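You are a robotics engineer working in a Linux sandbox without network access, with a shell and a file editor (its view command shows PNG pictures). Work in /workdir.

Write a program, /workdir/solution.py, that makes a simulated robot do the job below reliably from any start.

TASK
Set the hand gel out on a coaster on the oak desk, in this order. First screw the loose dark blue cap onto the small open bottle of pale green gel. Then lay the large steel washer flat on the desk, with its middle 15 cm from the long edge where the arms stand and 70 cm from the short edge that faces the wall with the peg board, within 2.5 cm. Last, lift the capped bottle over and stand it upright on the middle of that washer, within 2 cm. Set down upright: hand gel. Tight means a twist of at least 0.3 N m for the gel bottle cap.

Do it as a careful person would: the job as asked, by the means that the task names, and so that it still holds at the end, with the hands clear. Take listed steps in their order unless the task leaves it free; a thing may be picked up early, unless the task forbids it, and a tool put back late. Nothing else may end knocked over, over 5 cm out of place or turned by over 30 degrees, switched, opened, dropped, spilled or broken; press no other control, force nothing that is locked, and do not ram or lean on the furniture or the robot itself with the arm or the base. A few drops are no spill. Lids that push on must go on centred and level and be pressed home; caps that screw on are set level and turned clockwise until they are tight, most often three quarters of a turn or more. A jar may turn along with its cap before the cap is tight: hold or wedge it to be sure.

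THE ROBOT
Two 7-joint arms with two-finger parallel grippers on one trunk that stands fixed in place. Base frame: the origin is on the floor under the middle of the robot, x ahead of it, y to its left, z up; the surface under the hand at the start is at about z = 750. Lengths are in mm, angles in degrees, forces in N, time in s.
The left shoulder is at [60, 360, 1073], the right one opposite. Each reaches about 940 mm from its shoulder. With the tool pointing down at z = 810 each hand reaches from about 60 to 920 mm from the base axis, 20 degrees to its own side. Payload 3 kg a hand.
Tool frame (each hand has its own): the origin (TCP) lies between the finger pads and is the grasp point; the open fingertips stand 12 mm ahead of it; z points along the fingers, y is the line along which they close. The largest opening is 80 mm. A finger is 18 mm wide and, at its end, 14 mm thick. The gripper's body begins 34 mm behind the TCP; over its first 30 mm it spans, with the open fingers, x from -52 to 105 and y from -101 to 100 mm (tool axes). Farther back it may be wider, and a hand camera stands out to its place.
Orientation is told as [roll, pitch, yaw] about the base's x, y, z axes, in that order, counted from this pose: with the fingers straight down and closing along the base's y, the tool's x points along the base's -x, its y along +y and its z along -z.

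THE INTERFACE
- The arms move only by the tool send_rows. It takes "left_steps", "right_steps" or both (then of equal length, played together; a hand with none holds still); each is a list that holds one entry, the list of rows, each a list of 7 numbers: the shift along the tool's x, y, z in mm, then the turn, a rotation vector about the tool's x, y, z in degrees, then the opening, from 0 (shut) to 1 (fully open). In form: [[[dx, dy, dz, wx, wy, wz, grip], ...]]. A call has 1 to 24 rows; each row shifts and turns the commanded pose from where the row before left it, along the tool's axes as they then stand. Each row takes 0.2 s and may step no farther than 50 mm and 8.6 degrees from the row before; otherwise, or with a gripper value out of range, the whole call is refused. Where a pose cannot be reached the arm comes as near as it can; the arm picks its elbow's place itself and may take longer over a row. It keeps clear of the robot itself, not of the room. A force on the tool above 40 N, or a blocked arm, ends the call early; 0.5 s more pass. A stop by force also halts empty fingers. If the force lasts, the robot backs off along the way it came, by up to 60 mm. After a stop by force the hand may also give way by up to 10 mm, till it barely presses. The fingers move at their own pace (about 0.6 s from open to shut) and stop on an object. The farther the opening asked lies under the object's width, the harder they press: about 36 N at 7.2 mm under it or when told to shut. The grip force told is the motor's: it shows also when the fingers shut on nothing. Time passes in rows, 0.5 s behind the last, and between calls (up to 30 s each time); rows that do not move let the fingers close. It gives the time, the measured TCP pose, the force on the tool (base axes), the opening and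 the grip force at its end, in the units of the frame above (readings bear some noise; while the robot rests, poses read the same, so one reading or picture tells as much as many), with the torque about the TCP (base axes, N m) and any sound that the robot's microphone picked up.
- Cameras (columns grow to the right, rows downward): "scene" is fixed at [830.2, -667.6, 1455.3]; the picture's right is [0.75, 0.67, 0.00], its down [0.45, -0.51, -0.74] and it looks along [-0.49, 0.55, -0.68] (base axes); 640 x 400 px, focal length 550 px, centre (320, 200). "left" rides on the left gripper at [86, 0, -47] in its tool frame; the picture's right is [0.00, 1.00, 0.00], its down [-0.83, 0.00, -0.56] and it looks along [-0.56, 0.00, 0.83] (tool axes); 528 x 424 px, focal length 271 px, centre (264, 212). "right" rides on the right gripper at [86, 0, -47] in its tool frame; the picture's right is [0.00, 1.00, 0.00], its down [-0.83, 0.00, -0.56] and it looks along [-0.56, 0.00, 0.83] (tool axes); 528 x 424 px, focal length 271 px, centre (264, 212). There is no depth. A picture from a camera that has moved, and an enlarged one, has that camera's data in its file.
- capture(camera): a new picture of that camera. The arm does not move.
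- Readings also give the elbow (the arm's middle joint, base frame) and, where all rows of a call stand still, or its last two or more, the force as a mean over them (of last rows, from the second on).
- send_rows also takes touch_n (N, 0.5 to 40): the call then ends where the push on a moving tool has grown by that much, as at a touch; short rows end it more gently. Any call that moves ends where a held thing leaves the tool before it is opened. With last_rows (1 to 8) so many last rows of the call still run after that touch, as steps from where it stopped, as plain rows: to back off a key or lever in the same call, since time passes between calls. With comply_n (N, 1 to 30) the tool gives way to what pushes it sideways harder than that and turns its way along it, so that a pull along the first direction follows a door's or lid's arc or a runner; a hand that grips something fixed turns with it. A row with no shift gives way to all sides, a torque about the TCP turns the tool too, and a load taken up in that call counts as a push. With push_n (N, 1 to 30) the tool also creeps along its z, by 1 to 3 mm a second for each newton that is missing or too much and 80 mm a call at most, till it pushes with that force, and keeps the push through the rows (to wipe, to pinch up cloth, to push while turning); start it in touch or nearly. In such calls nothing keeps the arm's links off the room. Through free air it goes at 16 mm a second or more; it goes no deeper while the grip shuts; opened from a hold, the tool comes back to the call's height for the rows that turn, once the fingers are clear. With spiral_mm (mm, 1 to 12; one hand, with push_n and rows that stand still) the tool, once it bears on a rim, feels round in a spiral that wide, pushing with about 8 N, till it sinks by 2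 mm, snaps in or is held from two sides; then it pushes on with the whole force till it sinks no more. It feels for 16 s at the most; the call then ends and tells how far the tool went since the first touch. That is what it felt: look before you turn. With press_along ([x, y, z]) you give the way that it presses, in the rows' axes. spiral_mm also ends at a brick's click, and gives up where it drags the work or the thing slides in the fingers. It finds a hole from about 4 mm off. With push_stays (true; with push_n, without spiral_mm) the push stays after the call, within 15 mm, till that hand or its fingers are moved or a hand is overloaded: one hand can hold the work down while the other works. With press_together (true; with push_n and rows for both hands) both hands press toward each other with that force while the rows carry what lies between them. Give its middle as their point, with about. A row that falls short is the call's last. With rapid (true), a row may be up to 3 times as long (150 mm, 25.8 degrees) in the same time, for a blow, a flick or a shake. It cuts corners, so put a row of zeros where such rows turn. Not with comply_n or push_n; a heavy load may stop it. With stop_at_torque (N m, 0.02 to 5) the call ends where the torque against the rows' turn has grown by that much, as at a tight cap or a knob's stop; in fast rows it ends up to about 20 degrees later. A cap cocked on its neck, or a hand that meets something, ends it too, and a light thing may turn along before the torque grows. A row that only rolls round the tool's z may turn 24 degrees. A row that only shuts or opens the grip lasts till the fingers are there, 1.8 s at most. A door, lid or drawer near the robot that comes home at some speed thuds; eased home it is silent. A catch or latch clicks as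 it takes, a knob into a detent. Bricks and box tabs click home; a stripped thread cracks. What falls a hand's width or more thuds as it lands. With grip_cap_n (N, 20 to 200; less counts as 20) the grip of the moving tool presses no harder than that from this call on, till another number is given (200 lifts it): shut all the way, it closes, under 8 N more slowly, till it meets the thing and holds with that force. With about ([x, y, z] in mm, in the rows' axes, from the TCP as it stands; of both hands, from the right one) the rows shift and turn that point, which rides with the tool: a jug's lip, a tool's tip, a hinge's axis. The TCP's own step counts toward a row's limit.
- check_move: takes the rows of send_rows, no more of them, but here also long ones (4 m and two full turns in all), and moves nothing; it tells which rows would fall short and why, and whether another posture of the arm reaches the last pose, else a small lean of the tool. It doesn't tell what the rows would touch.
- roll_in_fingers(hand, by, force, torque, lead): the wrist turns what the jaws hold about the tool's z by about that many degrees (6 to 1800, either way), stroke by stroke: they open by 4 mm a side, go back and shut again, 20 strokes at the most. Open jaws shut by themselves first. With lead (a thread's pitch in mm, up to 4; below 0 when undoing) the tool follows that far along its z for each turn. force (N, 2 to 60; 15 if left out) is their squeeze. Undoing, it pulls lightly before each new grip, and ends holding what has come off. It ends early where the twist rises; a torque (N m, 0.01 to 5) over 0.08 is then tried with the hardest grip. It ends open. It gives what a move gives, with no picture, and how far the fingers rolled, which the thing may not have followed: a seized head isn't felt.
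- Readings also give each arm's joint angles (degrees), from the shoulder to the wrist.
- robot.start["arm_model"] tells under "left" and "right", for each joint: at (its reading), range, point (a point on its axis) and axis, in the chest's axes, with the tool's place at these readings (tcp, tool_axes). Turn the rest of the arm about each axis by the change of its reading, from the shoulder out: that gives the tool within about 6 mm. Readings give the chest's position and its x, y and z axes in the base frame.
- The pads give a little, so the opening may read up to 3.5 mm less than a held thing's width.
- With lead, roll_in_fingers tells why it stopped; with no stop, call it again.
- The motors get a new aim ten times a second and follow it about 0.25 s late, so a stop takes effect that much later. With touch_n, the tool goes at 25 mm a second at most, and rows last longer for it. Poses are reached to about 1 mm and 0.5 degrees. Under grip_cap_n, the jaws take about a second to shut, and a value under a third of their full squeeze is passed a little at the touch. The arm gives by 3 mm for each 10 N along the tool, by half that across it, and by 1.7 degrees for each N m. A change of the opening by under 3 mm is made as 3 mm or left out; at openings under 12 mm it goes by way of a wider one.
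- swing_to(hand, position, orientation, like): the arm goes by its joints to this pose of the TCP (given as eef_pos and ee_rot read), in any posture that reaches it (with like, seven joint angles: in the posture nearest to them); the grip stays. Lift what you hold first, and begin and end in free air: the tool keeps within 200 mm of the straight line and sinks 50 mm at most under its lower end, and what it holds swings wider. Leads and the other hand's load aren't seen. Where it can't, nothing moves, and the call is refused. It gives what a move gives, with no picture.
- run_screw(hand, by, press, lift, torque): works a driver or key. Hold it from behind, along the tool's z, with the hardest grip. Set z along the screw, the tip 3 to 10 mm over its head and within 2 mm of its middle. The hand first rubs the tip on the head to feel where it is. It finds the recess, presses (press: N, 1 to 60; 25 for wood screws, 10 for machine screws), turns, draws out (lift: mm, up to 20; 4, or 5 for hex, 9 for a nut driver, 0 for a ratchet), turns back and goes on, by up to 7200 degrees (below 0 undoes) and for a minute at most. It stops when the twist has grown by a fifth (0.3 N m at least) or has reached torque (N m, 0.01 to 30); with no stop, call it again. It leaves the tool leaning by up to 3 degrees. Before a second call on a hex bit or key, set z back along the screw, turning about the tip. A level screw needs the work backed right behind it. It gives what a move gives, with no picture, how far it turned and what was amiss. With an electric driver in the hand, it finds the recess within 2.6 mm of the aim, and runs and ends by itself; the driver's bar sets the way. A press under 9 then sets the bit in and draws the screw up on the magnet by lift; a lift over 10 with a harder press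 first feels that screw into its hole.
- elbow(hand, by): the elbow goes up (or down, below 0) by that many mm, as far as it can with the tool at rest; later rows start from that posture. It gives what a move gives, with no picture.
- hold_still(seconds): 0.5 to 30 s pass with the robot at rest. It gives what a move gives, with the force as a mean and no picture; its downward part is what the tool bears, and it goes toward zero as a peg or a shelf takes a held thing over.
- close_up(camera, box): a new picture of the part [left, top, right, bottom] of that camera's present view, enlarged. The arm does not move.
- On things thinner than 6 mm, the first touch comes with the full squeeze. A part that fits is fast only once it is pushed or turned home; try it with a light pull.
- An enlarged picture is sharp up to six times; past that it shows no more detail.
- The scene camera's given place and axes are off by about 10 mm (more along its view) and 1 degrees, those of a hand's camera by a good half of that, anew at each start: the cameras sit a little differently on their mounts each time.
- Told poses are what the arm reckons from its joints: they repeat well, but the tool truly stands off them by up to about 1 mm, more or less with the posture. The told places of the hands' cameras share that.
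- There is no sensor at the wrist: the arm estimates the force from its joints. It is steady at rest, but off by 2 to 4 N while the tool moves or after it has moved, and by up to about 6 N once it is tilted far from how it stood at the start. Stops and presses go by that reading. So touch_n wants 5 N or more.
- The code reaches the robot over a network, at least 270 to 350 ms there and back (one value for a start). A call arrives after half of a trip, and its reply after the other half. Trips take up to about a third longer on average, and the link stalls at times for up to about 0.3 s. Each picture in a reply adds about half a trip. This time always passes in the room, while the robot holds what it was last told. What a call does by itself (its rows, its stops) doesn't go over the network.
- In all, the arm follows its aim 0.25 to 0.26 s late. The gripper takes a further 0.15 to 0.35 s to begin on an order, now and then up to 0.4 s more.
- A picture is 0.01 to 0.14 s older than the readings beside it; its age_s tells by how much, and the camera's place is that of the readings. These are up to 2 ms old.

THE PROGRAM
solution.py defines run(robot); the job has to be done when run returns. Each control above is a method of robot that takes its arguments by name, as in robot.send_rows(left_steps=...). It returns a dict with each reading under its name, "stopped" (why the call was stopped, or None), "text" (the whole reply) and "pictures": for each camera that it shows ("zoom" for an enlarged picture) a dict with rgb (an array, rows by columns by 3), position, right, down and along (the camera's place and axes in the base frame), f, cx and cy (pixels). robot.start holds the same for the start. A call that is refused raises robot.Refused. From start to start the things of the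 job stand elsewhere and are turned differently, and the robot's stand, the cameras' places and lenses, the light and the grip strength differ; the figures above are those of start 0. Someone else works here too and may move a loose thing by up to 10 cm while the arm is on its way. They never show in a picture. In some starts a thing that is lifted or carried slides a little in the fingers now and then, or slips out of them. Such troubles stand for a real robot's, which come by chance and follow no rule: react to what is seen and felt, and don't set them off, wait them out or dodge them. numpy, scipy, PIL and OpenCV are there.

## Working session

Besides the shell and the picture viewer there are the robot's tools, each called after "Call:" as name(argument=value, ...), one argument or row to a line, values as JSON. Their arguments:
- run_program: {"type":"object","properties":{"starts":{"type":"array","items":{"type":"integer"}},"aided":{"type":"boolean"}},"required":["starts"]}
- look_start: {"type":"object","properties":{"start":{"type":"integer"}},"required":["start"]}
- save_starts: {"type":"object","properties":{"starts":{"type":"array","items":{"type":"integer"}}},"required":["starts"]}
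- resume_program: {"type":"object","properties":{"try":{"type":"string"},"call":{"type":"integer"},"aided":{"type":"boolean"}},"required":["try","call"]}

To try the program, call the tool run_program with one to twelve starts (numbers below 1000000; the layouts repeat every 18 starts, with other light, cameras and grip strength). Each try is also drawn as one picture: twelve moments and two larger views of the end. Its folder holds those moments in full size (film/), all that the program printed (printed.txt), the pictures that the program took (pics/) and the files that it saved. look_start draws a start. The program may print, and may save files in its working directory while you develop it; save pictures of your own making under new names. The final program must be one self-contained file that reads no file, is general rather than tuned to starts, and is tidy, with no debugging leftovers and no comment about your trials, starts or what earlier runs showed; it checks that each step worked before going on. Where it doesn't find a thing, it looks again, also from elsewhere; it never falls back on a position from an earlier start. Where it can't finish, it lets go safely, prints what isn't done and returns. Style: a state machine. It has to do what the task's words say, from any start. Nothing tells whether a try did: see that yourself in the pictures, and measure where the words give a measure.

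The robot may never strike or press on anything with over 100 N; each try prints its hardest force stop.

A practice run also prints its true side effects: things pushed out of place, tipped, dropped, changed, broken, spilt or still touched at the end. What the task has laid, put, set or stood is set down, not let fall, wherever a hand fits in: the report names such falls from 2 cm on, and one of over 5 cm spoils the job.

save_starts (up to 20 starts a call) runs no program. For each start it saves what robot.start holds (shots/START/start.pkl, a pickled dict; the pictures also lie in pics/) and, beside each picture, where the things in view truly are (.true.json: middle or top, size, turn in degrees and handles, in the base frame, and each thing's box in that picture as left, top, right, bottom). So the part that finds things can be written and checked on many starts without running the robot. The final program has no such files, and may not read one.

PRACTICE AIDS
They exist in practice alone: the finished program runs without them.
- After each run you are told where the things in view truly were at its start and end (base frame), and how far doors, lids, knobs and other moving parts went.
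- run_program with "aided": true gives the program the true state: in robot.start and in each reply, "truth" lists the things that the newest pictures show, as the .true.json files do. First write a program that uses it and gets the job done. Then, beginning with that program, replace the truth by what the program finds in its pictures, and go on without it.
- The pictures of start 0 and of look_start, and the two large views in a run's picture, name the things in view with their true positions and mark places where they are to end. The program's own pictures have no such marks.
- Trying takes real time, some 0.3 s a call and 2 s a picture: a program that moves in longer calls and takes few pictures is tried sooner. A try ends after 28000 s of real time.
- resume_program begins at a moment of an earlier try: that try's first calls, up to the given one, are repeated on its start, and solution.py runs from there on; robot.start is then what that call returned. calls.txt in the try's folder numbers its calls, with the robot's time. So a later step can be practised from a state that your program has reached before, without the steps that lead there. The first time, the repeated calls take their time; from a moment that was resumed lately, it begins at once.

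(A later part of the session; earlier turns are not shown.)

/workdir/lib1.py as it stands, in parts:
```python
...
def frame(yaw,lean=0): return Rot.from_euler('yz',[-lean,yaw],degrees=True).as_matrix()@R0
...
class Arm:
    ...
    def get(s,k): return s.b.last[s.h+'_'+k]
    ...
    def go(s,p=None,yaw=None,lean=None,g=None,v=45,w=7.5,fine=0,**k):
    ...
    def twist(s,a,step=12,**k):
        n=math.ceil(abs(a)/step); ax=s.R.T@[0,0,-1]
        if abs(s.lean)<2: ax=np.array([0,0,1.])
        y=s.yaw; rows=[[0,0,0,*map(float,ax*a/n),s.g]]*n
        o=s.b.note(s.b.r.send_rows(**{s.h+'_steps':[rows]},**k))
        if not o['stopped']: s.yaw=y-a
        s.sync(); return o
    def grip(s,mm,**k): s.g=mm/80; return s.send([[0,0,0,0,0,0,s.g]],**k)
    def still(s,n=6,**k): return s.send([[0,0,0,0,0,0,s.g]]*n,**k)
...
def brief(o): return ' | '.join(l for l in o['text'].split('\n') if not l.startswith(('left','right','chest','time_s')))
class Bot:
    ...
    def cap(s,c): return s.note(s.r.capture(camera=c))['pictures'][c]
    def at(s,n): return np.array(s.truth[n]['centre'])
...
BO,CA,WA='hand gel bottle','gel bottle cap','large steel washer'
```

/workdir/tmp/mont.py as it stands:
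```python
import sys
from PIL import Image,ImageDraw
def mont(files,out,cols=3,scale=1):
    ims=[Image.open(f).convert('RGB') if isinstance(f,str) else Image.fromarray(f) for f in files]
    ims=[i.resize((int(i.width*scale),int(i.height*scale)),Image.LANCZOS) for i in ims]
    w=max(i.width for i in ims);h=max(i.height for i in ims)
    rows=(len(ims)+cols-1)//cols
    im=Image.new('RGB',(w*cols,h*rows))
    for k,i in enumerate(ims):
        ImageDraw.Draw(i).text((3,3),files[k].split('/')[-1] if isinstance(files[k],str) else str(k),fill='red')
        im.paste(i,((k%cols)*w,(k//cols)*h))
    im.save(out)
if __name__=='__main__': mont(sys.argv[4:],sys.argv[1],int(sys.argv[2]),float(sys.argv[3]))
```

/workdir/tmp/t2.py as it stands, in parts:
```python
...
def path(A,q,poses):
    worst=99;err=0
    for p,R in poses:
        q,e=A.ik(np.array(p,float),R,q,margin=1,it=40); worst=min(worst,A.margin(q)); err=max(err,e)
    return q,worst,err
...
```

Call:
resume_program(
  try="runs/013_start15",
  call=94,
  aided=true,
)

```text
start 15: the program ran to its end; ended at 885 s after 411 calls; force stops 0; side effects: gel bottle/cap is still touched; picture: runs/014_start15/film.png
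truly, at the start (base frame, mm): hand gel bottle middle [563.0, -287.0, 794.0], turned 86.0 degrees; large steel washer middle [820.0, -133.0, 752.0], turned 146.0 degrees; oak desk top top [475.0, 150.0, 750.0], turned -90.0 degrees; rechargeable battery middle [637.0, 379.0, 778.0], turned 95.0 degrees; rechargeable battery middle [673.0, 379.0, 778.0], turned -16.0 degrees; test button middle [760.0, 385.0, 786.0], slid to -0.0 (shut 0.0, open 2.0); blue press top middle [500.0, -150.0, 774.0], turned to 0.0 degrees (shut 0.0, open 20.0); rechargeable battery middle [637.0, 415.0, 778.0], turned 58.0 degrees; rechargeable battery middle [673.0, 415.0, 778.0], turned -53.0 degrees; video adapter middle [752.0, -486.0, 759.0], turned 0.0 degrees; battery tester lid middle [811.0, 385.0, 806.0], turned to -0.0 degrees (shut 0.0, open 125.0); gel bottle cap middle [500.0, -150.0, 760.0], turned -90.0 degrees; battery rack middle [655.0, 415.0, 761.0], turned -90.0 degrees; battery tester middle [792.0, 385.0, 779.0], turned -90.0 degrees; monitor lead plug middle [752.0, -541.0, 758.0], turned 0.0 degrees; front thumb screw middle [739.0, -560.0, 758.0], turned to 0.0 degrees (shut 0.0, open 720.0)
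truly, at the end (base frame, mm): hand gel bottle middle [489.0, 212.0, 807.0], turned -89.0 degrees; large steel washer middle [490.0, 200.0, 752.0], turned 146.0 degrees; oak desk top top [475.0, 150.0, 750.0], turned -90.0 degrees; blue press top middle [489.0, 211.0, 863.0], turned to -0.0 degrees (shut 0.0, open 20.0); gel bottle cap middle [489.0, 212.0, 849.0], turned 180.0 degrees; rechargeable battery middle [637.0, 379.0, 778.0], turned 95.0 degrees; rechargeable battery middle [673.0, 379.0, 778.0], turned -16.0 degrees; rechargeable battery middle [637.0, 415.0, 778.0], turned 58.0 degrees; battery rack middle [655.0, 415.0, 761.0], turned -90.0 degrees; rechargeable battery middle [673.0, 415.0, 778.0], turned -53.0 degrees; rechargeable battery middle [637.0, 451.0, 778.0], turned 21.0 degrees; rechargeable battery middle [673.0, 451.0, 778.0], turned -90.0 degrees; test button middle [760.0, 385.0, 786.0], slid to -0.0 (shut 0.0, open 2.0); battery tester middle [792.0, 385.0, 779.0], turned -90.0 degrees; battery tester lid middle [811.0, 385.0, 806.0], turned to -0.0 degrees (shut 0.0, open 125.0); battery charger lid middle [802.0, 515.0, 807.0], turned to -0.0 degrees (shut 0.0, open 125.0)
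truly, parts that move: test button slides from 0 (shut) to 2 (open) mm: -0 at the start, -0 to -0 on the way, -0 at the end; blue press top turns from 0 (shut) to 20 (open) degrees: 0 at the start, 0 to 0 on the way, -0 at the end; battery tester lid turns from 0 (shut) to 125 (open) degrees: -0 at the start, -0 to -0 on the way, -0 at the end; front thumb screw turns from 0 (shut) to 720 (open) degrees: 0 at the start, 0 to 0 on the way, 0 at the end; battery charger lid turns from 0 (shut) to 125 (open) degrees: -0 at the start, -0 to -0 on the way, -0 at the end
W [489.5 200. ] [490. 200. 752.]
(0, 0) [-0.2  0. ] 849.0 [490.0, 204.0, 797.0] 11 [749.0, 844.0] [491. 211. 837.] [490. 200. 752.]
(1, 0) [1.  0.3] 849.2 [490.0, 197.0, 797.0] 11 [749.0, 844.0] [489. 189. 837.] [490. 200. 752.]
(0, 0.8) [0.6 1.1] 848.6 [490.0, 197.0, 797.0] 11 [749.0, 844.0] [491. 189. 837.] [490. 200. 752.]
(2, 0) [1.4 0.5] 849.2 [491.0, 200.0, 799.0] 0 [754.0, 843.0] [491. 200. 840.] [490. 200. 752.]
(0, -0.8) [-0.2 -0.7] 849.4 [490.0, 200.0, 799.0] 0 [754.0, 843.0] [490. 200. 840.] [490. 200. 752.]
(4, 0) [ 4.3 -0.4] 849.5 [492.0, 199.0, 799.0] 4 [753.0, 844.0] [489. 201. 840.] [490. 200. 752.]
(6, 0) [6.7 0. ] 848.8 [496.0, 201.0, 799.0] 0 [754.0, 843.0] [496. 201. 840.] [490. 200. 752.]
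(8, 0) [8.6 0.8] 848.5 [498.0, 201.0, 799.0] 0 [754.0, 843.0] [498. 201. 840.] [490. 200. 752.]
(10, 0) [10.8 -0.2] 849.5 [500.0, 200.0, 799.0] 0 [754.0, 843.0] [500. 200. 840.] [490. 200. 752.]
(12, 0) [12.3  0.5] 849.1 [502.0, 200.0, 799.0] 0 [754.0, 843.0] [502. 200. 840.] [490. 200. 752.]
(14, 0) [14.3 -0.1] 849.1 [503.0, 200.0, 799.0] 0 [754.0, 843.0] [503. 200. 840.] [490. 200. 752.]
(10, 2) [10.1  2.2] 848.4 [499.0, 202.0, 799.0] 0 [754.0, 843.0] [499. 202. 840.] [490. 200. 752.]
(12, 3) [13.1  3.2] 848.9 [501.0, 203.0, 799.0] 0 [754.0, 843.0] [501. 203. 840.] [490. 200. 752.]
(14, 4) [14.3  3.9] 849.3 [504.0, 203.0, 799.0] 0 [754.0, 843.0] [504. 203. 840.] [490. 200. 752.]
(0, 18) [ 0.1 18.1] 849.3 [490.0, 218.0, 799.0] 0 [754.0, 843.0] [490. 218. 840.] [490. 200. 752.]
(0, 15) [ 0.1 15.3] 849.4 [489.0, 215.0, 799.0] 0 [754.0, 843.0] [489. 215. 840.] [490. 200. 752.]
(0, 12) [ 0.3 11.6] 848.6 [489.0, 212.0, 799.0] 0 [754.0, 843.0] [489. 212. 840.] [490. 200. 752.]
```

```bash
cd /workdir
cat > solution.py <<'E'
import sys,os,pickle
sys.path.insert(0,'/workdir')
from lib1 import *
SH={'left':np.array([60,360]),'right':np.array([60,-360])}
class B2(Bot):
    held=None; rel=None; n=0
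    def note(s,o):
        old={k:s.at(k) for k in (BO,CA,WA) if k in s.truth}
        super().note(o); s.n+=1
        if 'left_eef_pos' in o and hasattr(s,'R'):
            for k in old:
                if s.held and s.held[1]==k:
                    A=s.held[0]; r=A.R.T@(s.at(k)-A.p)
                    if s.rel is not None and np.linalg.norm(r-s.rel)>2.2: print('SLID',k,'t',o['time_s'],'call',s.n,(r-s.rel).round(1),'tilt',s.truth[k]['tilt'],'z',A.p[2],'w',A.get('grip_width'),brief(o)[:150])
                    s.rel=r
                elif np.linalg.norm(s.at(k)-old[k])>6 and not(s.held and {k,s.held[1]}=={BO,CA} and s.on): print('MOVED',k,'t',o['time_s'],'call',s.n,old[k],s.at(k),s.truth[k]['yaw'],s.truth[k]['tilt'],'hands',s.L.p,s.R.p)
        return o
    on=False
    def hold(s,A=None,k=None): s.held=A and (A,k); s.rel=None
    def shot(s,A,tag,box=None):
        p=s.cap(A.h); s.shots.append(dict(tag=tag,pic=p,hand=A.h,p=A.p,R=A.R,truth={k:dict(s.truth[k]) for k in (BO,CA,WA,'oak desk top')})); return p
def aim(A,P,yaw,lean,dist,down):
    R=frame(yaw,lean); a=np.radians(down); d=np.array([np.cos(a),0,-np.sin(a)]); d=Rot.from_euler('z',yaw,degrees=True).apply(d)
    A.go(np.array(P)-d*dist-R@[86,0,-47],yaw,lean)
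def run(robot):
    b=B2(robot); b.shots=[]
    try: job(b)
    finally: pickle.dump(b.shots,open('shots.pkl','wb'))
def job(b):
    T=b.R; H=b.L
    H.go([400,420,1100],0,0)
    T.go([400,-300,1120],0,-20); b.shot(T,'survey')
    T.go([450,-50,1120],0,-20); b.shot(T,'survey')
    H.go([400,500,1100],0,-20); b.shot(H,'survey')
    H.go([400,850,1050],0,-30); b.shot(H,'corner')
    H.go([400,480,1100],0,0)
    C=b.at(CA)
    for yaw,d,dn in [(-60,200,60),(30,260,75),(120,200,60)]:
        aim(T,C,yaw,0,d,dn); b.shot(T,'cap')
    for k in range(3):
        B=b.at(BO); ya=b.truth[BO]['yaw']%180
        aim(T,[B[0],B[1],810],0,-20,190,90); b.shot(T,'top')
        T.go([B[0],B[1],890],ya,0); b.shot(T,'bottle')
        if np.linalg.norm(b.at(BO)-B)<3: break
    T.go([B[0],B[1],812],ya,0,v=15,fine=1)
    T.grip(0,grip_cap_n=20); b.hold(T,BO)
    T.go([B[0],B[1],845],v=8)
    C=b.at(CA)[:2]; W=b.at(WA)[:2]
    S=min([np.array([x,y]) for x in (540,580,620,660) for y in range(-280,-30,30) if np.hypot(*(C-[x,y]))>125 and np.hypot(*(W-[x,y]))>80],key=lambda s:np.hypot(*(s-[600,-170])))
    T.go([*S,845],90,0,v=15,fine=1); b.shot(T,'heldbottle')
    T.go([*S,800],90,0,v=3,touch_n=5); b.hold()
    T.grip(60); S=T.p[:2]
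    T.go([*S,900])
    for k in range(3):
        C=b.at(CA); d=C[:2]-S; yc=(math.degrees(math.atan2(-d[1],-d[0]))+100)%360-100; yc=min(yc,200)
        T.go([C[0],C[1],900],yc,0,g=50); b.shot(T,'cap')
        if np.linalg.norm(b.at(CA)-C)<3: break
    T.go([C[0],C[1],768],yc,0,v=20,fine=2)
    T.grip(0,grip_cap_n=200); b.hold(T,CA); b.shot(T,'heldcap')
    T.go([C[0],C[1],880])
    T.go([*S,880],180,0); b.shot(T,'heldcap')
    if np.linalg.norm(b.at(BO)[:2]-S)>3: S=b.at(BO)[:2]
    g=np.arange(-4,4.01,.1); X,Y=np.meshgrid(g,g); P=np.exp(-(X**2+Y**2)/2/0.8**2)
    for i in range(25):
        k=np.argmax(gaussian_filter(P,4)); off=np.array([X.flat[k],Y.flat[k]])
        T.go([*(S+off),860],180,0,v=10,fine=2)
        T.go([*(S+off),843],180,0,v=1.5,touch_n=5); p=T.p
        if p[2]<850: break
        P*=1-0.9*(np.hypot(X-p[0]+S[0],Y-p[1]+S[1])<0.7)
    else: print('no entry'); return
    print('S',S,'pecks',i+1); b.on=True; r0=b.truth[BO]['yaw']-b.truth[CA]['yaw']
    T.twist(264,push_n=8); b.hold()
    T.grip(40); T.go([*S,846],180,0,fine=1); T.grip(0)
    T.twist(240,push_n=8); b.shot(T,'turned')
    a=(b.truth[BO]['yaw']-90)%180
    T.grip(40); T.go([*S,845],180,0,fine=1); T.grip(0)
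    T.twist(a+1,push_n=8); T.grip(50); print('seat',360+(b.truth[BO]['yaw']-b.truth[CA]['yaw']-r0)%360)
    T.go([*S,900]); aim(T,[*S,810],0,-20,190,90); b.shot(T,'captop'); T.go([S[0],S[1]-60,900],90,0); T.go([S[0],S[1]-60,900],90,45)
    B=b.at(BO)
    H.go([B[0],B[1]+250,980],0,0);H.go([B[0],B[1]+130,900],90,-82)
    P=np.array([B[0],B[1]+3,806])
    H.go(P-frame(90,-82)[:,2]*70,90,-82,v=25); b.shot(H,'side'); H.go(P,90,-82,v=15,fine=1)
    H.grip(0)
    P=np.array([B[0],B[1],844])
    T.go(P-frame(105,45)[:,2]*60,105,45,v=25); T.go(P,105,45,v=15,fine=1); T.grip(0); T.still(); m0=H.get('moment')[2]; ms=[]
    for i in range(10):
        T.twist(4,step=1.5); ms.append(round(m0-H.get('moment')[2],2))
        if ms[-1]>0.55: break
    T.grip(50); print('twist',ms,round(m0-H.get('moment')[2],2),'q',np.round(T.get('joint angles')),np.round(H.get('joint angles')))
    T.go(T.p-T.R[:,2]*60); H.grip(70); H.go(H.p-H.R[:,2]*70,v=25); H.go(H.p+[0,60,100]); H.go([450,400,1050],0,0)
    T.go([500,-350,1000],90,0); T.go([450,-400,1050],0,0)
    G=np.array(b.truth['oak desk top']['top'][:2])+[15,50]
    W=b.at(WA); A=H if np.hypot(*(W[:2]-SH['left']))<800 else T
    for k in range(3):
        W=b.at(WA)
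        A.go([W[0]-40,W[1],900],0,0,g=80); b.shot(A,'washer'); A.go([W[0],W[1],810],0,0); b.shot(A,'washer')
        if np.linalg.norm(b.at(WA)-W)<3: break
    A.go([W[0],W[1],770],0,0,v=25,fine=1)
    A.go([W[0],W[1],755],0,0,v=1.5,touch_n=5); A.go(A.p+[0,0,1]); A.grip(0); b.hold(A,WA)
    A.go(A.p+[0,0,15],v=5); b.shot(A,'heldwasher')
    A.go([*G,778],v=25,fine=1); A.go([*G,750],0,0,v=1.5,touch_n=5); b.hold(); A.grip(80); A.go([*G,900]); b.shot(A,'washer')
    if A is T: T.go([450,-400,1050],0,0)
    for k in range(3):
        B=b.at(BO); yb=b.truth[BO]['yaw']%180-180
        H.go([B[0],B[1],930],yb,0,g=50); b.shot(H,'capped')
        if np.linalg.norm(b.at(BO)-B)<3: break
    H.go([B[0],B[1],845],yb,0,v=25,fine=2); H.grip(0); b.hold(H,BO); H.go(H.p+[0,0,15],v=5)
    W=b.at(WA); H.go([W[0]+11,W[1],860],-90,0,v=20,fine=2); b.shot(H,'overwasher')
    H.go([W[0]+11,W[1],840],-90,0,v=1.5,touch_n=5); b.hold(); H.grip(50); H.go(H.p+[0,0,80]); b.shot(H,'end')
    print('END',b.at(BO)[:2]-b.at(WA)[:2],b.truth[BO]['tilt'],b.at(WA)[:2]-G)
E
```

```text
(no output)
```

Call:
run_program(
  starts=[0,1,2,3,4,5],
  aided=true,
)

```text
start 0: the program ran to its end; ended at 214 s after 132 calls; force stops 0; side effects: gel bottle/cap is still touched; picture: runs/015_start0/film.png
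truly, at the start (base frame, mm): hand gel bottle middle [408.0, -473.0, 794.0], turned 112.0 degrees; large steel washer middle [673.0, -66.0, 752.0], turned -126.0 degrees; oak desk top top [475.0, 150.0, 750.0], turned -90.0 degrees; blue press top middle [500.0, -150.0, 774.0], turned to 0.0 degrees (shut 0.0, open 20.0); gel bottle cap middle [500.0, -150.0, 760.0], turned -90.0 degrees; video adapter middle [752.0, -485.0, 759.0], turned 0.0 degrees; parts scale middle [530.0, -655.0, 759.0], turned -90.0 degrees; monitor lead plug middle [752.0, -540.0, 758.0], turned 0.0 degrees; front thumb screw middle [739.0, -560.0, 758.0], turned to 0.0 degrees (shut 0.0, open 720.0); back thumb screw middle [764.0, -560.0, 758.0], turned to 0.0 degrees (shut 0.0, open 720.0); rechargeable battery middle [637.0, 379.0, 778.0], turned 95.0 degrees; power lead middle [832.0, -456.0, 754.0]; audio lead middle [846.0, -353.0, 759.0]
truly, at the end (base frame, mm): hand gel bottle middle [619.0, -192.0, 795.0], turned 90.0 degrees; large steel washer middle [673.0, -66.0, 752.0], turned -126.0 degrees; blue press top middle [620.0, -192.0, 854.0], turned to 0.0 degrees (shut 0.0, open 20.0); gel bottle cap middle [620.0, -192.0, 840.0], turned 103.0 degrees; rechargeable battery middle [637.0, 451.0, 778.0], turned 21.0 degrees; rechargeable battery middle [637.0, 415.0, 778.0], turned 58.0 degrees; rechargeable battery middle [637.0, 379.0, 778.0], turned 95.0 degrees; rechargeable battery middle [673.0, 451.0, 778.0], turned -90.0 degrees; rechargeable battery middle [673.0, 415.0, 778.0], turned -53.0 degrees; battery rack middle [655.0, 415.0, 761.0], turned -90.0 degrees; rechargeable battery middle [673.0, 379.0, 778.0], turned -16.0 degrees; circuit board middle [655.0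, 595.0, 757.0], turned -90.0 degrees
truly, parts that move: blue press top turns from 0 (shut) to 20 (open) degrees: 0 at the start, 0 to 0 on the way, 0 at the end; front thumb screw turns from 0 (shut) to 720 (open) degrees: 0 at the start, 0 to 0 on the way, 0 at the end; back thumb screw turns from 0 (shut) to 720 (open) degrees: 0 at the start, 0 to 0 on the way, 0 at the end
851.1]
MOVED hand gel bottle t 167.0 call 102 [ 622. -192.  795.] [ 619. -192.  803.] 90.0 1 hands [ 400.8  480.4 1099.6] [ 620.  -191.7  860.2]
MOVED hand gel bottle t 170.8 call 104 [ 620. -192.  803.] [ 620. -192.  795.] 90.0 0 hands [ 400.8  480.4 1099.6] [ 620.2 -192.2  851. ]
MOVED hand gel bottle t 171.9 call 105 [ 620. -192.  795.] [ 620. -189.  803.] 90.0 0 hands [ 400.7  480.4 1099.7] [ 620.6 -188.7  859.8]
MOVED hand gel bottle t 176.5 call 108 [ 621. -190.  804.] [ 621. -190.  795.] 90.0 0 hands [ 400.8  480.4 1099.6] [ 621.7 -190.   851. ]
MOVED hand gel bottle t 177.6 call 109 [ 621. -190.  795.] [ 618. -191.  803.] 90.0 0 hands [ 400.9  480.5 1099.5] [ 618.1 -191.5  859.2]
MOVED hand gel bottle t 182.5 call 112 [ 619. -192.  804.] [ 618. -192.  795.] 90.0 0 hands [ 400.7  480.5 1099.6] [ 619.  -191.4  851.1]
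MOVED hand gel bottle t 183.5 call 113 [ 618. -192.  795.] [ 620. -191.  804.] 90.0 0 hands [ 400.8  480.4 1099.6] [ 620.8 -191.1  860.2]
MOVED hand gel bottle t 188.1 call 116 [ 621. -192.  803.] [ 621. -192.  795.] 90.0 0 hands [ 400.8  480.4 1099.6] [ 621.2 -191.4  851.2]
MOVED hand gel bottle t 189.1 call 117 [ 621. -192.  795.] [ 619. -190.  803.] 90.0 0 hands [ 400.8  480.3 1099.6] [ 619.8 -189.5  859.6]
MOVED hand gel bottle t 193.0 call 119 [ 619. -189.  803.] [ 619. -189.  795.] 90.0 0 hands [ 400.7  480.4 1099.6] [ 619.5 -188.5  851. ]
MOVED hand gel bottle t 194.0 call 120 [ 619. -189.  795.] [ 621. -189.  804.] 90.0 0 hands [ 400.8  480.4 1099.6] [ 621.4 -189.2  860.1]
MOVED hand gel bottle t 196.5 call 121 [ 621. -189.  804.] [ 621. -189.  795.] 90.0 0 hands [ 400.8  480.4 1099.6] [ 621.5 -189.5  851.1]
MOVED hand gel bottle t 197.6 call 122 [ 621. -189.  795.] [ 619. -190.  803.] 90.0 0 hands [ 400.9  480.4 1099.6] [ 619.4 -189.5  859.3]
MOVED hand gel bottle t 202.5 call 125 [ 621. -190.  804.] [ 620. -189.  795.] 90.0 0 hands [ 400.8  480.4 1099.6] [ 619.8 -189.2  851.1]
MOVED hand gel bottle t 203.5 call 126 [ 620. -189.  795.] [ 617. -192.  803.] 90.0 0 hands [ 400.9  480.4 1099.6] [ 617.5 -191.5  859.9]
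MOVED hand gel bottle t 208.5 call 129 [ 617. -192.  804.] [ 617. -191.  795.] 90.0 0 hands [ 400.7  480.4 1099.6] [ 618.  -191.3  851.1]
MOVED hand gel bottle t 209.5 call 130 [ 617. -191.  795.] [ 618. -193.  803.] 90.0 0 hands [ 400.8  480.4 1099.6] [ 618.8 -192.8  859.2]
MOVED hand gel bottle t 214.2 call 133 [ 619. -192.  804.] [ 619. -192.  795.] 90.0 0 hands [ 400.8  480.4 1099.6] [ 620.  -191.4  851.1]
no entry

start 1: the program ran to its end; ended at 272 s after 143 calls; force stops 0; side effects: none; picture: runs/015_start1/film.png
truly, at the start (base frame, mm): hand gel bottle middle [599.0, -82.0, 794.0], turned 74.0 degrees; large steel washer middle [768.0, 98.0, 752.0], turned -93.0 degrees; oak desk top top [475.0, 200.0, 750.0], turned -90.0 degrees; blue press top middle [500.0, -100.0, 774.0], turned to 0.0 degrees (shut 0.0, open 20.0); gel bottle cap middle [500.0, -100.0, 760.0], turned -90.0 degrees; small usb plug middle [828.0, -183.0, 753.0], turned -58.0 degrees; rechargeable battery middle [637.0, 429.0, 778.0], turned 95.0 degrees; rechargeable battery middle [673.0, 429.0, 778.0], turned -16.0 degrees; rechargeable battery middle [637.0, 465.0, 778.0], turned 58.0 degrees; audio lead middle [846.0, -303.0, 759.0]; rechargeable battery middle [673.0, 465.0, 778.0], turned -53.0 degrees; video adapter middle [752.0, -436.0, 759.0], turned 0.0 degrees; adapter lead middle [867.0, -320.0, 769.0]; battery rack middle [655.0, 465.0, 761.0], turned -90.0 degrees; rechargeable battery middle [637.0, 501.0, 778.0], turned 21.0 degrees; test button middle [760.0, 435.0, 786.0], slid to -0.0 (shut 0.0, open 2.0)
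truly, at the end (base frame, mm): hand gel bottle middle [500.0, 250.0, 799.0], turned -90.0 degrees; large steel washer middle [490.0, 250.0, 752.0], turned -93.0 degrees; oak desk top top [475.0, 200.0, 750.0], turned -90.0 degrees; blue press top middle [500.0, 250.0, 854.0], turned to 0.0 degrees (shut 0.0, open 20.0); gel bottle cap middle [500.0, 250.0, 840.0], turned -153.0 degrees; parts scale middle [530.0, -605.0, 759.0], turned -90.0 degrees; parts scale tare button middle [444.0, -660.0, 769.0], slid to -0.0 (shut 0.0, open 2.0); video adapter middle [752.0, -436.0, 759.0], turned 0.0 degrees; front thumb screw middle [739.0, -510.0, 758.0], turned to 0.0 degrees (shut 0.0, open 720.0); monitor lead plug middle [752.0, -491.0, 758.0], turned 0.0 degrees; back thumb screw middle [764.0, -510.0, 758.0], turned to 0.0 degrees (shut 0.0, open 720.0)
truly, parts that move: blue press top turns from 0 (shut) to 20 (open) degrees: 0 at the start, 0 to 0 on the way, 0 at the end; test button slides from 0 (shut) to 2 (open) mm: -0 at the start, -0 to -0 on the way, -0 at the end; microphone clip turns from 0 (shut) to 18 (open) degrees: -0 at the start, -0 to -0 on the way, -0 at the end; battery tester lid turns from 0 (shut) to 125 (open) degrees: -0 at the start, -0 to -0 on the way, -0 at the end; parts scale tare button slides from 0 (shut) to 2 (open) mm: -0 at the start, -0 to -0 on the way, -0 at the end; front thumb screw turns from 0 (shut) to 720 (open) degrees: 0 at the start, 0 to 0 on the way, 0 at the end; back thumb screw turns from 0 (shut) to 720 (open) degrees: 0 at the start, 0 to 0 on the way, 0 at the end
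S [ 620.6 -159.8] pecks 5
seat 424.0
twist [0.03, 0.1, 0.36, 0.14, 0.31, 0.31, 0.22, 0.4, 0.37, 0.51] -0.09 q [ -35.   41.   55.  126.   66.    6. -125.] [ 8. 65. 34. 84. 89. 46. 30.]
END [10.  0.] 0 [0. 0.]

start 2: the program crashed; ended at 223 s after 116 calls; force stops 0; side effects: none; picture: runs/015_start2/film.png
truly, at the start (base frame, mm): hand gel bottle middle [482.0, -195.0, 794.0], turned -33.0 degrees; large steel washer middle [848.0, 260.0, 752.0], turned -133.0 degrees; oak desk top top [525.0, 200.0, 750.0], turned -90.0 degrees; rechargeable battery middle [687.0, 429.0, 778.0], turned 95.0 degrees; rechargeable battery middle [723.0, 429.0, 778.0], turned -16.0 degrees; rechargeable battery middle [687.0, 465.0, 778.0], turned 58.0 degrees; rechargeable battery middle [723.0, 465.0, 778.0], turned -53.0 degrees; blue press top middle [550.0, -100.0, 774.0], turned to 0.0 degrees (shut 0.0, open 20.0); test button middle [810.0, 435.0, 786.0], slid to -0.0 (shut 0.0, open 2.0); battery rack middle [705.0, 465.0, 761.0], turned -90.0 degrees; gel bottle cap middle [550.0, -100.0, 760.0], turned -90.0 degrees; rechargeable battery middle [687.0, 501.0, 778.0], turned 21.0 degrees; battery tester lid middle [861.0, 435.0, 806.0], turned to -0.0 degrees (shut 0.0, open 125.0); rechargeable battery middle [723.0, 501.0, 778.0], turned -90.0 degrees; battery tester middle [842.0, 435.0, 779.0], turned -90.0 degrees; video adapter middle [802.0, -436.0, 759.0], turned 0.0 degrees
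truly, at the end (base frame, mm): hand gel bottle middle [624.0, -221.0, 794.0], turned 89.0 degrees; large steel washer middle [540.0, 250.0, 752.0], turned -133.0 degrees; oak desk top top [525.0, 200.0, 750.0], turned -90.0 degrees; blue press top middle [624.0, -221.0, 850.0], turned to 0.0 degrees (shut 0.0, open 20.0); gel bottle cap middle [624.0, -221.0, 836.0], turned -112.0 degrees; small usb plug middle [878.0, -183.0, 753.0], turned -58.0 degrees; audio lead middle [896.0, -303.0, 759.0]; video adapter middle [802.0, -436.0, 759.0], turned 0.0 degrees; adapter lead middle [917.0, -320.0, 769.0]; power lead middle [882.0, -406.0, 754.0]; monitor lead plug middle [802.0, -491.0, 758.0], turned 0.0 degrees; parts scale middle [580.0, -605.0, 759.0], turned -90.0 degrees; usb lead middle [892.0, -416.0, 752.0]; front thumb screw middle [789.0, -510.0, 758.0], turned to 0.0 degrees (shut 0.0, open 720.0); parts scale tare button middle [494.0, -660.0, 769.0], slid to -0.0 (shut 0.0, open 2.0)
truly, parts that move: blue press top turns from 0 (shut) to 20 (open) degrees: 0 at the start, 0 to 0 on the way, 0 at the end; test button slides from 0 (shut) to 2 (open) mm: -0 at the start, -0 to -0 on the way, -0 at the end; battery tester lid turns from 0 (shut) to 125 (open) degrees: -0 at the start, -0 to -0 on the way, -0 at the end; front thumb screw turns from 0 (shut) to 720 (open) degrees: 0 at the start, 0 to 0 on the way, 0 at the end; parts scale tare button slides from 0 (shut) to 2 (open) mm: -0 at the start, -0 to -0 on the way, -0 at the end
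S [ 620.7 -220. ] pecks 3
seat 424.0
twist [0.16, 0.26, 0.34, 0.38, 0.58] -0.04 q [ -28.   33.   34.  122.   51.   36. -126.] [12. 73. 39. 73. 83. 39. 35.]
 l [ 623.8 -212.7  930. ] -89.4 0.2 F [-1.0, -0.5, 0.6] M [-0.06, -0.1, -0.08] w 49.8 q [38, 74, 31, 24, -29, 86, -39]
Traceback (most recent call last):
  File "solution.py", line 27, in run
    try: job(b)
         ~~~^^^
  File "solution.py", line 105, in job
    H.go([B[0],B[1],930],yb,0,g=50); b.shot(H,'capped')
    ~~~~^^^^^^^^^^^^^^^^^^^^^^^^^^^
  File "/workdir/lib1.py", line 38, in go
    if o['stopped'] or np.linalg.norm(s.p-p)>6: s.show(); raise Short(o['text'])
                                                          ^^^^^^^^^^^^^^^^^^^^^^
lib1.Short: time_s: 222.8
left_eef_pos: [623.8, -212.7, 930.0]
left_ee_rot: [-0.4, -0.2, -89.4]
left_wrist_force: [-1.0, -0.5, 0.6]
left_moment: [-0.06, -0.1, -0.08]
left_grip_width: 49.8
left_grasp_force: 0.1
left_joint angles: [38.0, 73.5, 30.9, 24.0, -29.1, 85.7, -39.3]
left_elbow: [288.1, 128.0, 1095.0]
left hand out of reach, approached as far as the arm can: row 13 (row 13: the arm is stretched; short by 8.0 mm and 1.0 degrees)
right_eef_pos: [450.4, -399.4, 1051.2]
right_ee_rot: [-0.1, 0.2, 0.2]
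right_wrist_force: [-0.7, -1.6, -0.6]
right_moment: [0.32, 0.01, -0.1]
right_grip_width: 50.2
right_grasp_force: 0.1
right_joint angles: [-42.7, -31.5, 34.8, 147.4, 19.8, 61.0, -22.2]
right_elbow: [13.0, -252.2, 1378.0]
left joints allow a turn about the tool's z of: [170.0, -160.0]
chest position: [-0.1, 0.0, 1073.1]
chest axes: [[1.0, 0.0, -0.0001], [0.0, 1.0, -0.0001], [0.0001, 0.0001, 1.0]]

start 3: the program crashed; ended at 188 s after 118 calls; force stops 0; side effects: none; picture: runs/015_start3/film.png
truly, at the start (base frame, mm): hand gel bottle middle [477.0, -391.0, 794.0], turned 138.0 degrees; large steel washer middle [772.0, 248.0, 752.0], turned -106.0 degrees; oak desk top top [575.0, 100.0, 750.0], turned -90.0 degrees; rechargeable battery middle [737.0, 329.0, 778.0], turned 95.0 degrees; rechargeable battery middle [773.0, 329.0, 778.0], turned -16.0 degrees; rechargeable battery middle [737.0, 365.0, 778.0], turned 58.0 degrees; blue press top middle [600.0, -200.0, 774.0], turned to 0.0 degrees (shut 0.0, open 20.0); rechargeable battery middle [773.0, 365.0, 778.0], turned -53.0 degrees; rechargeable battery middle [737.0, 401.0, 778.0], turned 21.0 degrees; gel bottle cap middle [600.0, -200.0, 760.0], turned -90.0 degrees; battery rack middle [755.0, 365.0, 761.0], turned -90.0 degrees; rechargeable battery middle [773.0, 401.0, 778.0], turned -90.0 degrees; test button middle [860.0, 335.0, 786.0], slid to -0.0 (shut 0.0, open 2.0); battery tester lid middle [911.0, 335.0, 806.0], turned to -0.0 degrees (shut 0.0, open 125.0); battery tester middle [892.0, 335.0, 779.0], turned -90.0 degrees; battery charger lid middle [902.0, 465.0, 807.0], turned to -0.0 degrees (shut 0.0, open 125.0)
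truly, at the end (base frame, mm): hand gel bottle middle [583.0, -70.0, 794.0], turned 9.0 degrees; large steel washer middle [772.0, 248.0, 752.0], turned -106.0 degrees; gel bottle cap middle [583.0, -70.0, 836.0], turned -148.0 degrees; blue press top middle [583.0, -70.0, 850.0], turned to 0.0 degrees (shut 0.0, open 20.0); small usb plug middle [928.0, -283.0, 753.0], turned -58.0 degrees; rechargeable battery middle [737.0, 329.0, 778.0], turned 95.0 degrees; rechargeable battery middle [773.0, 329.0, 778.0], turned -16.0 degrees
truly, parts that move: blue press top turns from 0 (shut) to 20 (open) degrees: 0 at the start, 0 to 0 on the way, 0 at the end; test button slides from 0 (shut) to 2 (open) mm: -0 at the start, -0 to -0 on the way, -0 at the end; battery tester lid turns from 0 (shut) to 125 (open) degrees: -0 at the start, -0 to -0 on the way, -0 at the end; battery charger lid turns from 0 (shut) to 125 (open) degrees: -0 at the start, -0 to -0 on the way, -0 at the end
S [580.4 -70.3] pecks 17
 r [577.7 -71.2 839.5] 180.4 0.2 F [1.1, -1.7, 1.1] M [0.23, 0.11, -0.06] w 40.5 q [2, 31, 28, 117, -23, 38, -136]
Traceback (most recent call last):
  File "solution.py", line 27, in run
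    try: job(b)
         ~~~^^^
  File "solution.py", line 76, in job
    T.grip(40); T.go([*S,845],180,0,fine=1); T.grip(0)
                ~~~~^^^^^^^^^^^^^^^^^^^^^^^
  File "/workdir/lib1.py", line 38, in go
    if o['stopped'] or np.linalg.norm(s.p-p)>6: s.show(); raise Short(o['text'])
                                                          ^^^^^^^^^^^^^^^^^^^^^^
lib1.Short: time_s: 188.0
left_eef_pos: [401.7, 481.0, 1099.7]
left_ee_rot: [0.0, 0.1, 0.0]
left_wrist_force: [0.9, -0.3, -0.9]
left_moment: [0.03, 0.21, -0.01]
left_grip_width: 80.1
left_grasp_force: 0.0
left_joint angles: [-8.6, -35.1, -9.5, 147.4, -6.0, 67.5, -14.2]
left_elbow: [-55.8, 355.9, 1377.9]
right_eef_pos: [577.7, -71.2, 839.5]
right_ee_rot: [0.1, -0.2, -179.6]
right_wrist_force: [1.1, -1.7, 1.1]
right_moment: [0.23, 0.11, -0.06]
right_grip_width: 40.5
right_grasp_force: 0.2
right_joint angles: [1.5, 31.0, 27.8, 117.0, -23.3, 37.5, -135.7]
right_elbow: [283.9, -316.0, 1306.0]
right joints allow a turn about the tool's z of: [300.0, -90.0]
chest position: [0.1, 0.2, 1073.0]
chest axes: [[1.0, 0.0, 0.0], [0.0, 1.0, -0.0001], [0.0, 0.0001, 1.0]]

start 4: the program ran to its end; ended at 211 s after 134 calls; force stops 0; side effects: gel bottle/cap is still touched; picture: runs/015_start4/film.png
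truly, at the start (base frame, mm): hand gel bottle middle [428.0, -106.0, 794.0], turned 40.0 degrees; large steel washer middle [574.0, 83.0, 752.0], turned 166.0 degrees; oak desk top top [475.0, 200.0, 750.0], turned -90.0 degrees; rechargeable battery middle [637.0, 429.0, 778.0], turned 95.0 degrees; blue press top middle [500.0, -100.0, 774.0], turned to 0.0 degrees (shut 0.0, open 20.0); rechargeable battery middle [673.0, 429.0, 778.0], turned -16.0 degrees; gel bottle cap middle [500.0, -100.0, 760.0], turned -90.0 degrees; rechargeable battery middle [637.0, 465.0, 778.0], turned 58.0 degrees; small usb plug middle [828.0, -183.0, 753.0], turned -58.0 degrees; rechargeable battery middle [673.0, 465.0, 778.0], turned -53.0 degrees; battery rack middle [655.0, 465.0, 761.0], turned -90.0 degrees; audio lead middle [846.0, -303.0, 759.0]; rechargeable battery middle [637.0, 501.0, 778.0], turned 21.0 degrees; adapter lead middle [867.0, -320.0, 769.0]; video adapter middle [752.0, -436.0, 759.0], turned 0.0 degrees; test button middle [760.0, 435.0, 786.0], slid to -0.0 (shut 0.0, open 2.0)
truly, at the end (base frame, mm): hand gel bottle middle [617.0, -160.0, 795.0], turned 91.0 degrees; large steel washer middle [574.0, 83.0, 752.0], turned 166.0 degrees; blue press top middle [617.0, -160.0, 854.0], turned to 0.0 degrees (shut 0.0, open 20.0); gel bottle cap middle [617.0, -160.0, 840.0], turned 120.0 degrees; small usb plug middle [828.0, -183.0, 753.0], turned -58.0 degrees; usb lead middle [842.0, -416.0, 752.0]
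truly, parts that move: blue press top turns from 0 (shut) to 20 (open) degrees: 0 at the start, 0 to 0 on the way, 0 at the end; test button slides from 0 (shut) to 2 (open) mm: -0 at the start, -0 to -0 on the way, -0 at the end
850.6]
MOVED hand gel bottle t 163.2 call 103 [ 620. -159.  795.] [ 616. -159.  803.] 90.0 0 hands [ 398.5  480.7 1100.1] [ 617.9 -160.7  859.7]
MOVED hand gel bottle t 167.8 call 106 [ 616. -159.  804.] [ 617. -159.  795.] 90.0 0 hands [ 398.4  480.8 1100.1] [ 618.4 -159.7  850.7]
MOVED hand gel bottle t 168.9 call 107 [ 617. -159.  795.] [ 618. -158.  804.] 90.0 0 hands [ 398.3  480.8 1100.2] [ 619.6 -159.4  860.2]
MOVED hand gel bottle t 173.4 call 110 [ 619. -158.  804.] [ 619. -158.  795.] 90.0 0 hands [ 398.4  480.8 1100.1] [ 620.6 -159.   850.8]
MOVED hand gel bottle t 174.5 call 111 [ 619. -158.  795.] [ 619. -157.  803.] 90.0 0 hands [ 398.5  480.7 1100.1] [ 620.5 -158.   859.7]
MOVED hand gel bottle t 179.0 call 114 [ 619. -157.  804.] [ 618. -157.  795.] 90.0 0 hands [ 398.4  480.8 1100.1] [ 620.4 -157.9  850.9]
MOVED hand gel bottle t 180.1 call 115 [ 618. -157.  795.] [ 617. -158.  804.] 90.0 0 hands [ 398.5  480.7 1100.1] [ 618.5 -159.   859.7]
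MOVED hand gel bottle t 183.8 call 117 [ 617. -158.  804.] [ 618. -158.  795.] 90.0 0 hands [ 398.4  480.8 1100.1] [ 619.5 -158.6  850.7]
MOVED hand gel bottle t 184.9 call 118 [ 618. -158.  795.] [ 619. -159.  803.] 90.0 0 hands [ 398.4  480.8 1100.1] [ 620.5 -159.6  859.2]
MOVED hand gel bottle t 189.6 call 121 [ 620. -159.  804.] [ 619. -159.  795.] 90.0 0 hands [ 398.4  480.7 1100.1] [ 621.2 -159.6  850.7]
MOVED hand gel bottle t 190.7 call 122 [ 619. -159.  795.] [ 618. -161.  803.] 90.0 0 hands [ 398.4  480.9 1100.1] [ 619.7 -162.   859.5]
MOVED hand gel bottle t 195.3 call 125 [ 618. -160.  804.] [ 618. -160.  795.] 91.0 0 hands [ 398.4  480.8 1100.1] [ 620.  -160.7  850.8]
MOVED hand gel bottle t 196.4 call 126 [ 618. -160.  795.] [ 620. -161.  804.] 90.0 0 hands [ 398.4  480.7 1100.1] [ 621.  -161.9  859.8]
MOVED hand gel bottle t 201.1 call 129 [ 620. -160.  804.] [ 620. -160.  795.] 90.0 0 hands [ 398.4  480.8 1100.1] [ 621.6 -160.8  850.7]
MOVED hand gel bottle t 202.3 call 130 [ 620. -160.  795.] [ 616. -158.  804.] 91.0 1 hands [ 398.4  480.9 1100.1] [ 618.5 -158.9  859.9]
MOVED hand gel bottle t 205.0 call 131 [ 616. -158.  804.] [ 617. -158.  795.] 90.0 0 hands [ 398.4  480.8 1100.1] [ 618.6 -159.3  850.7]
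MOVED hand gel bottle t 206.1 call 132 [ 617. -158.  795.] [ 617. -160.  803.] 90.0 0 hands [ 398.4  480.8 1100.1] [ 618.  -160.7  859.6]
MOVED hand gel bottle t 210.8 call 135 [ 617. -160.  804.] [ 617. -160.  795.] 91.0 0 hands [ 398.4  480.8 1100.1] [ 618.8 -160.4  850.6]
no entry

start 5: the program crashed; ended at 127 s after 69 calls; force stops 0; side effects: none; picture: runs/015_start5/film.png
truly, at the start (base frame, mm): hand gel bottle middle [415.0, -399.0, 794.0], turned -35.0 degrees; large steel washer middle [656.0, 194.0, 752.0], turned 105.0 degrees; oak desk top top [525.0, 200.0, 750.0], turned -90.0 degrees; blue press top middle [550.0, -100.0, 774.0], turned to 0.0 degrees (shut 0.0, open 20.0); gel bottle cap middle [550.0, -100.0, 760.0], turned -90.0 degrees; rechargeable battery middle [687.0, 429.0, 778.0], turned 95.0 degrees; rechargeable battery middle [723.0, 429.0, 778.0], turned -16.0 degrees; rechargeable battery middle [687.0, 465.0, 778.0], turned 58.0 degrees; rechargeable battery middle [723.0, 465.0, 778.0], turned -53.0 degrees; battery rack middle [705.0, 465.0, 761.0], turned -90.0 degrees; rechargeable battery middle [687.0, 501.0, 778.0], turned 21.0 degrees
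truly, at the end (base frame, mm): hand gel bottle middle [621.0, -220.0, 794.0], turned -102.0 degrees; large steel washer middle [656.0, 194.0, 752.0], turned 105.0 degrees; oak desk top top [525.0, 200.0, 750.0], turned -90.0 degrees; gel bottle cap middle [621.0, -220.0, 838.0], turned -111.0 degrees; blue press top middle [621.0, -220.0, 852.0], turned to 0.0 degrees (shut 0.0, open 20.0); small usb plug middle [878.0, -183.0, 753.0], turned -58.0 degrees; video adapter middle [802.0, -436.0, 759.0], turned 0.0 degrees; audio lead middle [896.0, -303.0, 759.0]; adapter lead middle [917.0, -320.0, 769.0]; power lead middle [882.0, -406.0, 754.0]; usb lead middle [892.0, -416.0, 752.0]; parts scale middle [580.0, -605.0, 759.0], turned -90.0 degrees; rechargeable battery middle [687.0, 465.0, 778.0], turned 58.0 degrees; rechargeable battery middle [687.0, 501.0, 778.0], turned 21.0 degrees; rechargeable battery middle [687.0, 429.0, 778.0], turned 95.0 degrees
truly, parts that move: blue press top turns from 0 (shut) to 20 (open) degrees: 0 at the start, 0 to 0 on the way, 0 at the end
SLID gel bottle cap t 75.1 call 40 [-0.4  0.   2.2] tilt 0 z 880.2 w 22.1 
MOVED hand gel bottle t 105.9 call 63 [ 620. -220.  795.] [ 619. -220.  804.] -90.0 0 hands [ 400.2  479.  1098.6] [ 619.  -220.4  859.2]
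MOVED hand gel bottle t 110.7 call 66 [ 620. -221.  805.] [ 620. -221.  795.] -90.0 0 hands [ 400.1  479.  1098.7] [ 619.7 -221.   849.9]
S [ 620.5 -220.4] pecks 6
 r [ 619.3 -221.   840.1] 180.4 0.5 F [-0.6, 0.2, 0.7] M [-0.09, 0.05, 0.0] w 40.3 q [-1, 26, 14, 121, -11, 34, -159]
Traceback (most recent call last):
  File "solution.py", line 27, in run
    try: job(b)
         ~~~^^^
  File "solution.py", line 73, in job
    T.grip(40); T.go([*S,846],180,0,fine=1); T.grip(0)
                ~~~~^^^^^^^^^^^^^^^^^^^^^^^
  File "/workdir/lib1.py", line 38, in go
    if o['stopped'] or np.linalg.norm(s.p-p)>6: s.show(); raise Short(o['text'])
                                                          ^^^^^^^^^^^^^^^^^^^^^^
lib1.Short: time_s: 126.7
left_eef_pos: [400.0, 479.0, 1098.7]
left_ee_rot: [0.2, -0.1, 0.1]
left_wrist_force: [-1.0, -0.2, 0.7]
left_moment: [0.05, -0.01, 0.01]
left_grip_width: 79.9
left_grasp_force: 0.0
left_joint angles: [-4.3, -36.0, -13.1, 147.9, -8.5, 67.5, -11.7]
left_elbow: [-62.0, 369.9, 1376.0]
right_eef_pos: [619.3, -221.0, 840.1]
right_ee_rot: [0.1, -0.5, -179.6]
right_wrist_force: [-0.6, 0.2, 0.7]
right_moment: [-0.09, 0.05, 0.0]
right_grip_width: 40.3
right_grasp_force: 0.0
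right_joint angles: [-0.7, 26.3, 14.4, 121.0, -11.2, 34.5, -158.9]
right_elbow: [272.0, -342.1, 1321.1]
right joints allow a turn about the tool's z of: [320.0, -80.0]
chest position: [-0.1, 0.0, 1073.0]
chest axes: [[1.0, 0.0, 0.0001], [0.0, 1.0, 0.0], [-0.0001, 0.0, 1.0]]
```

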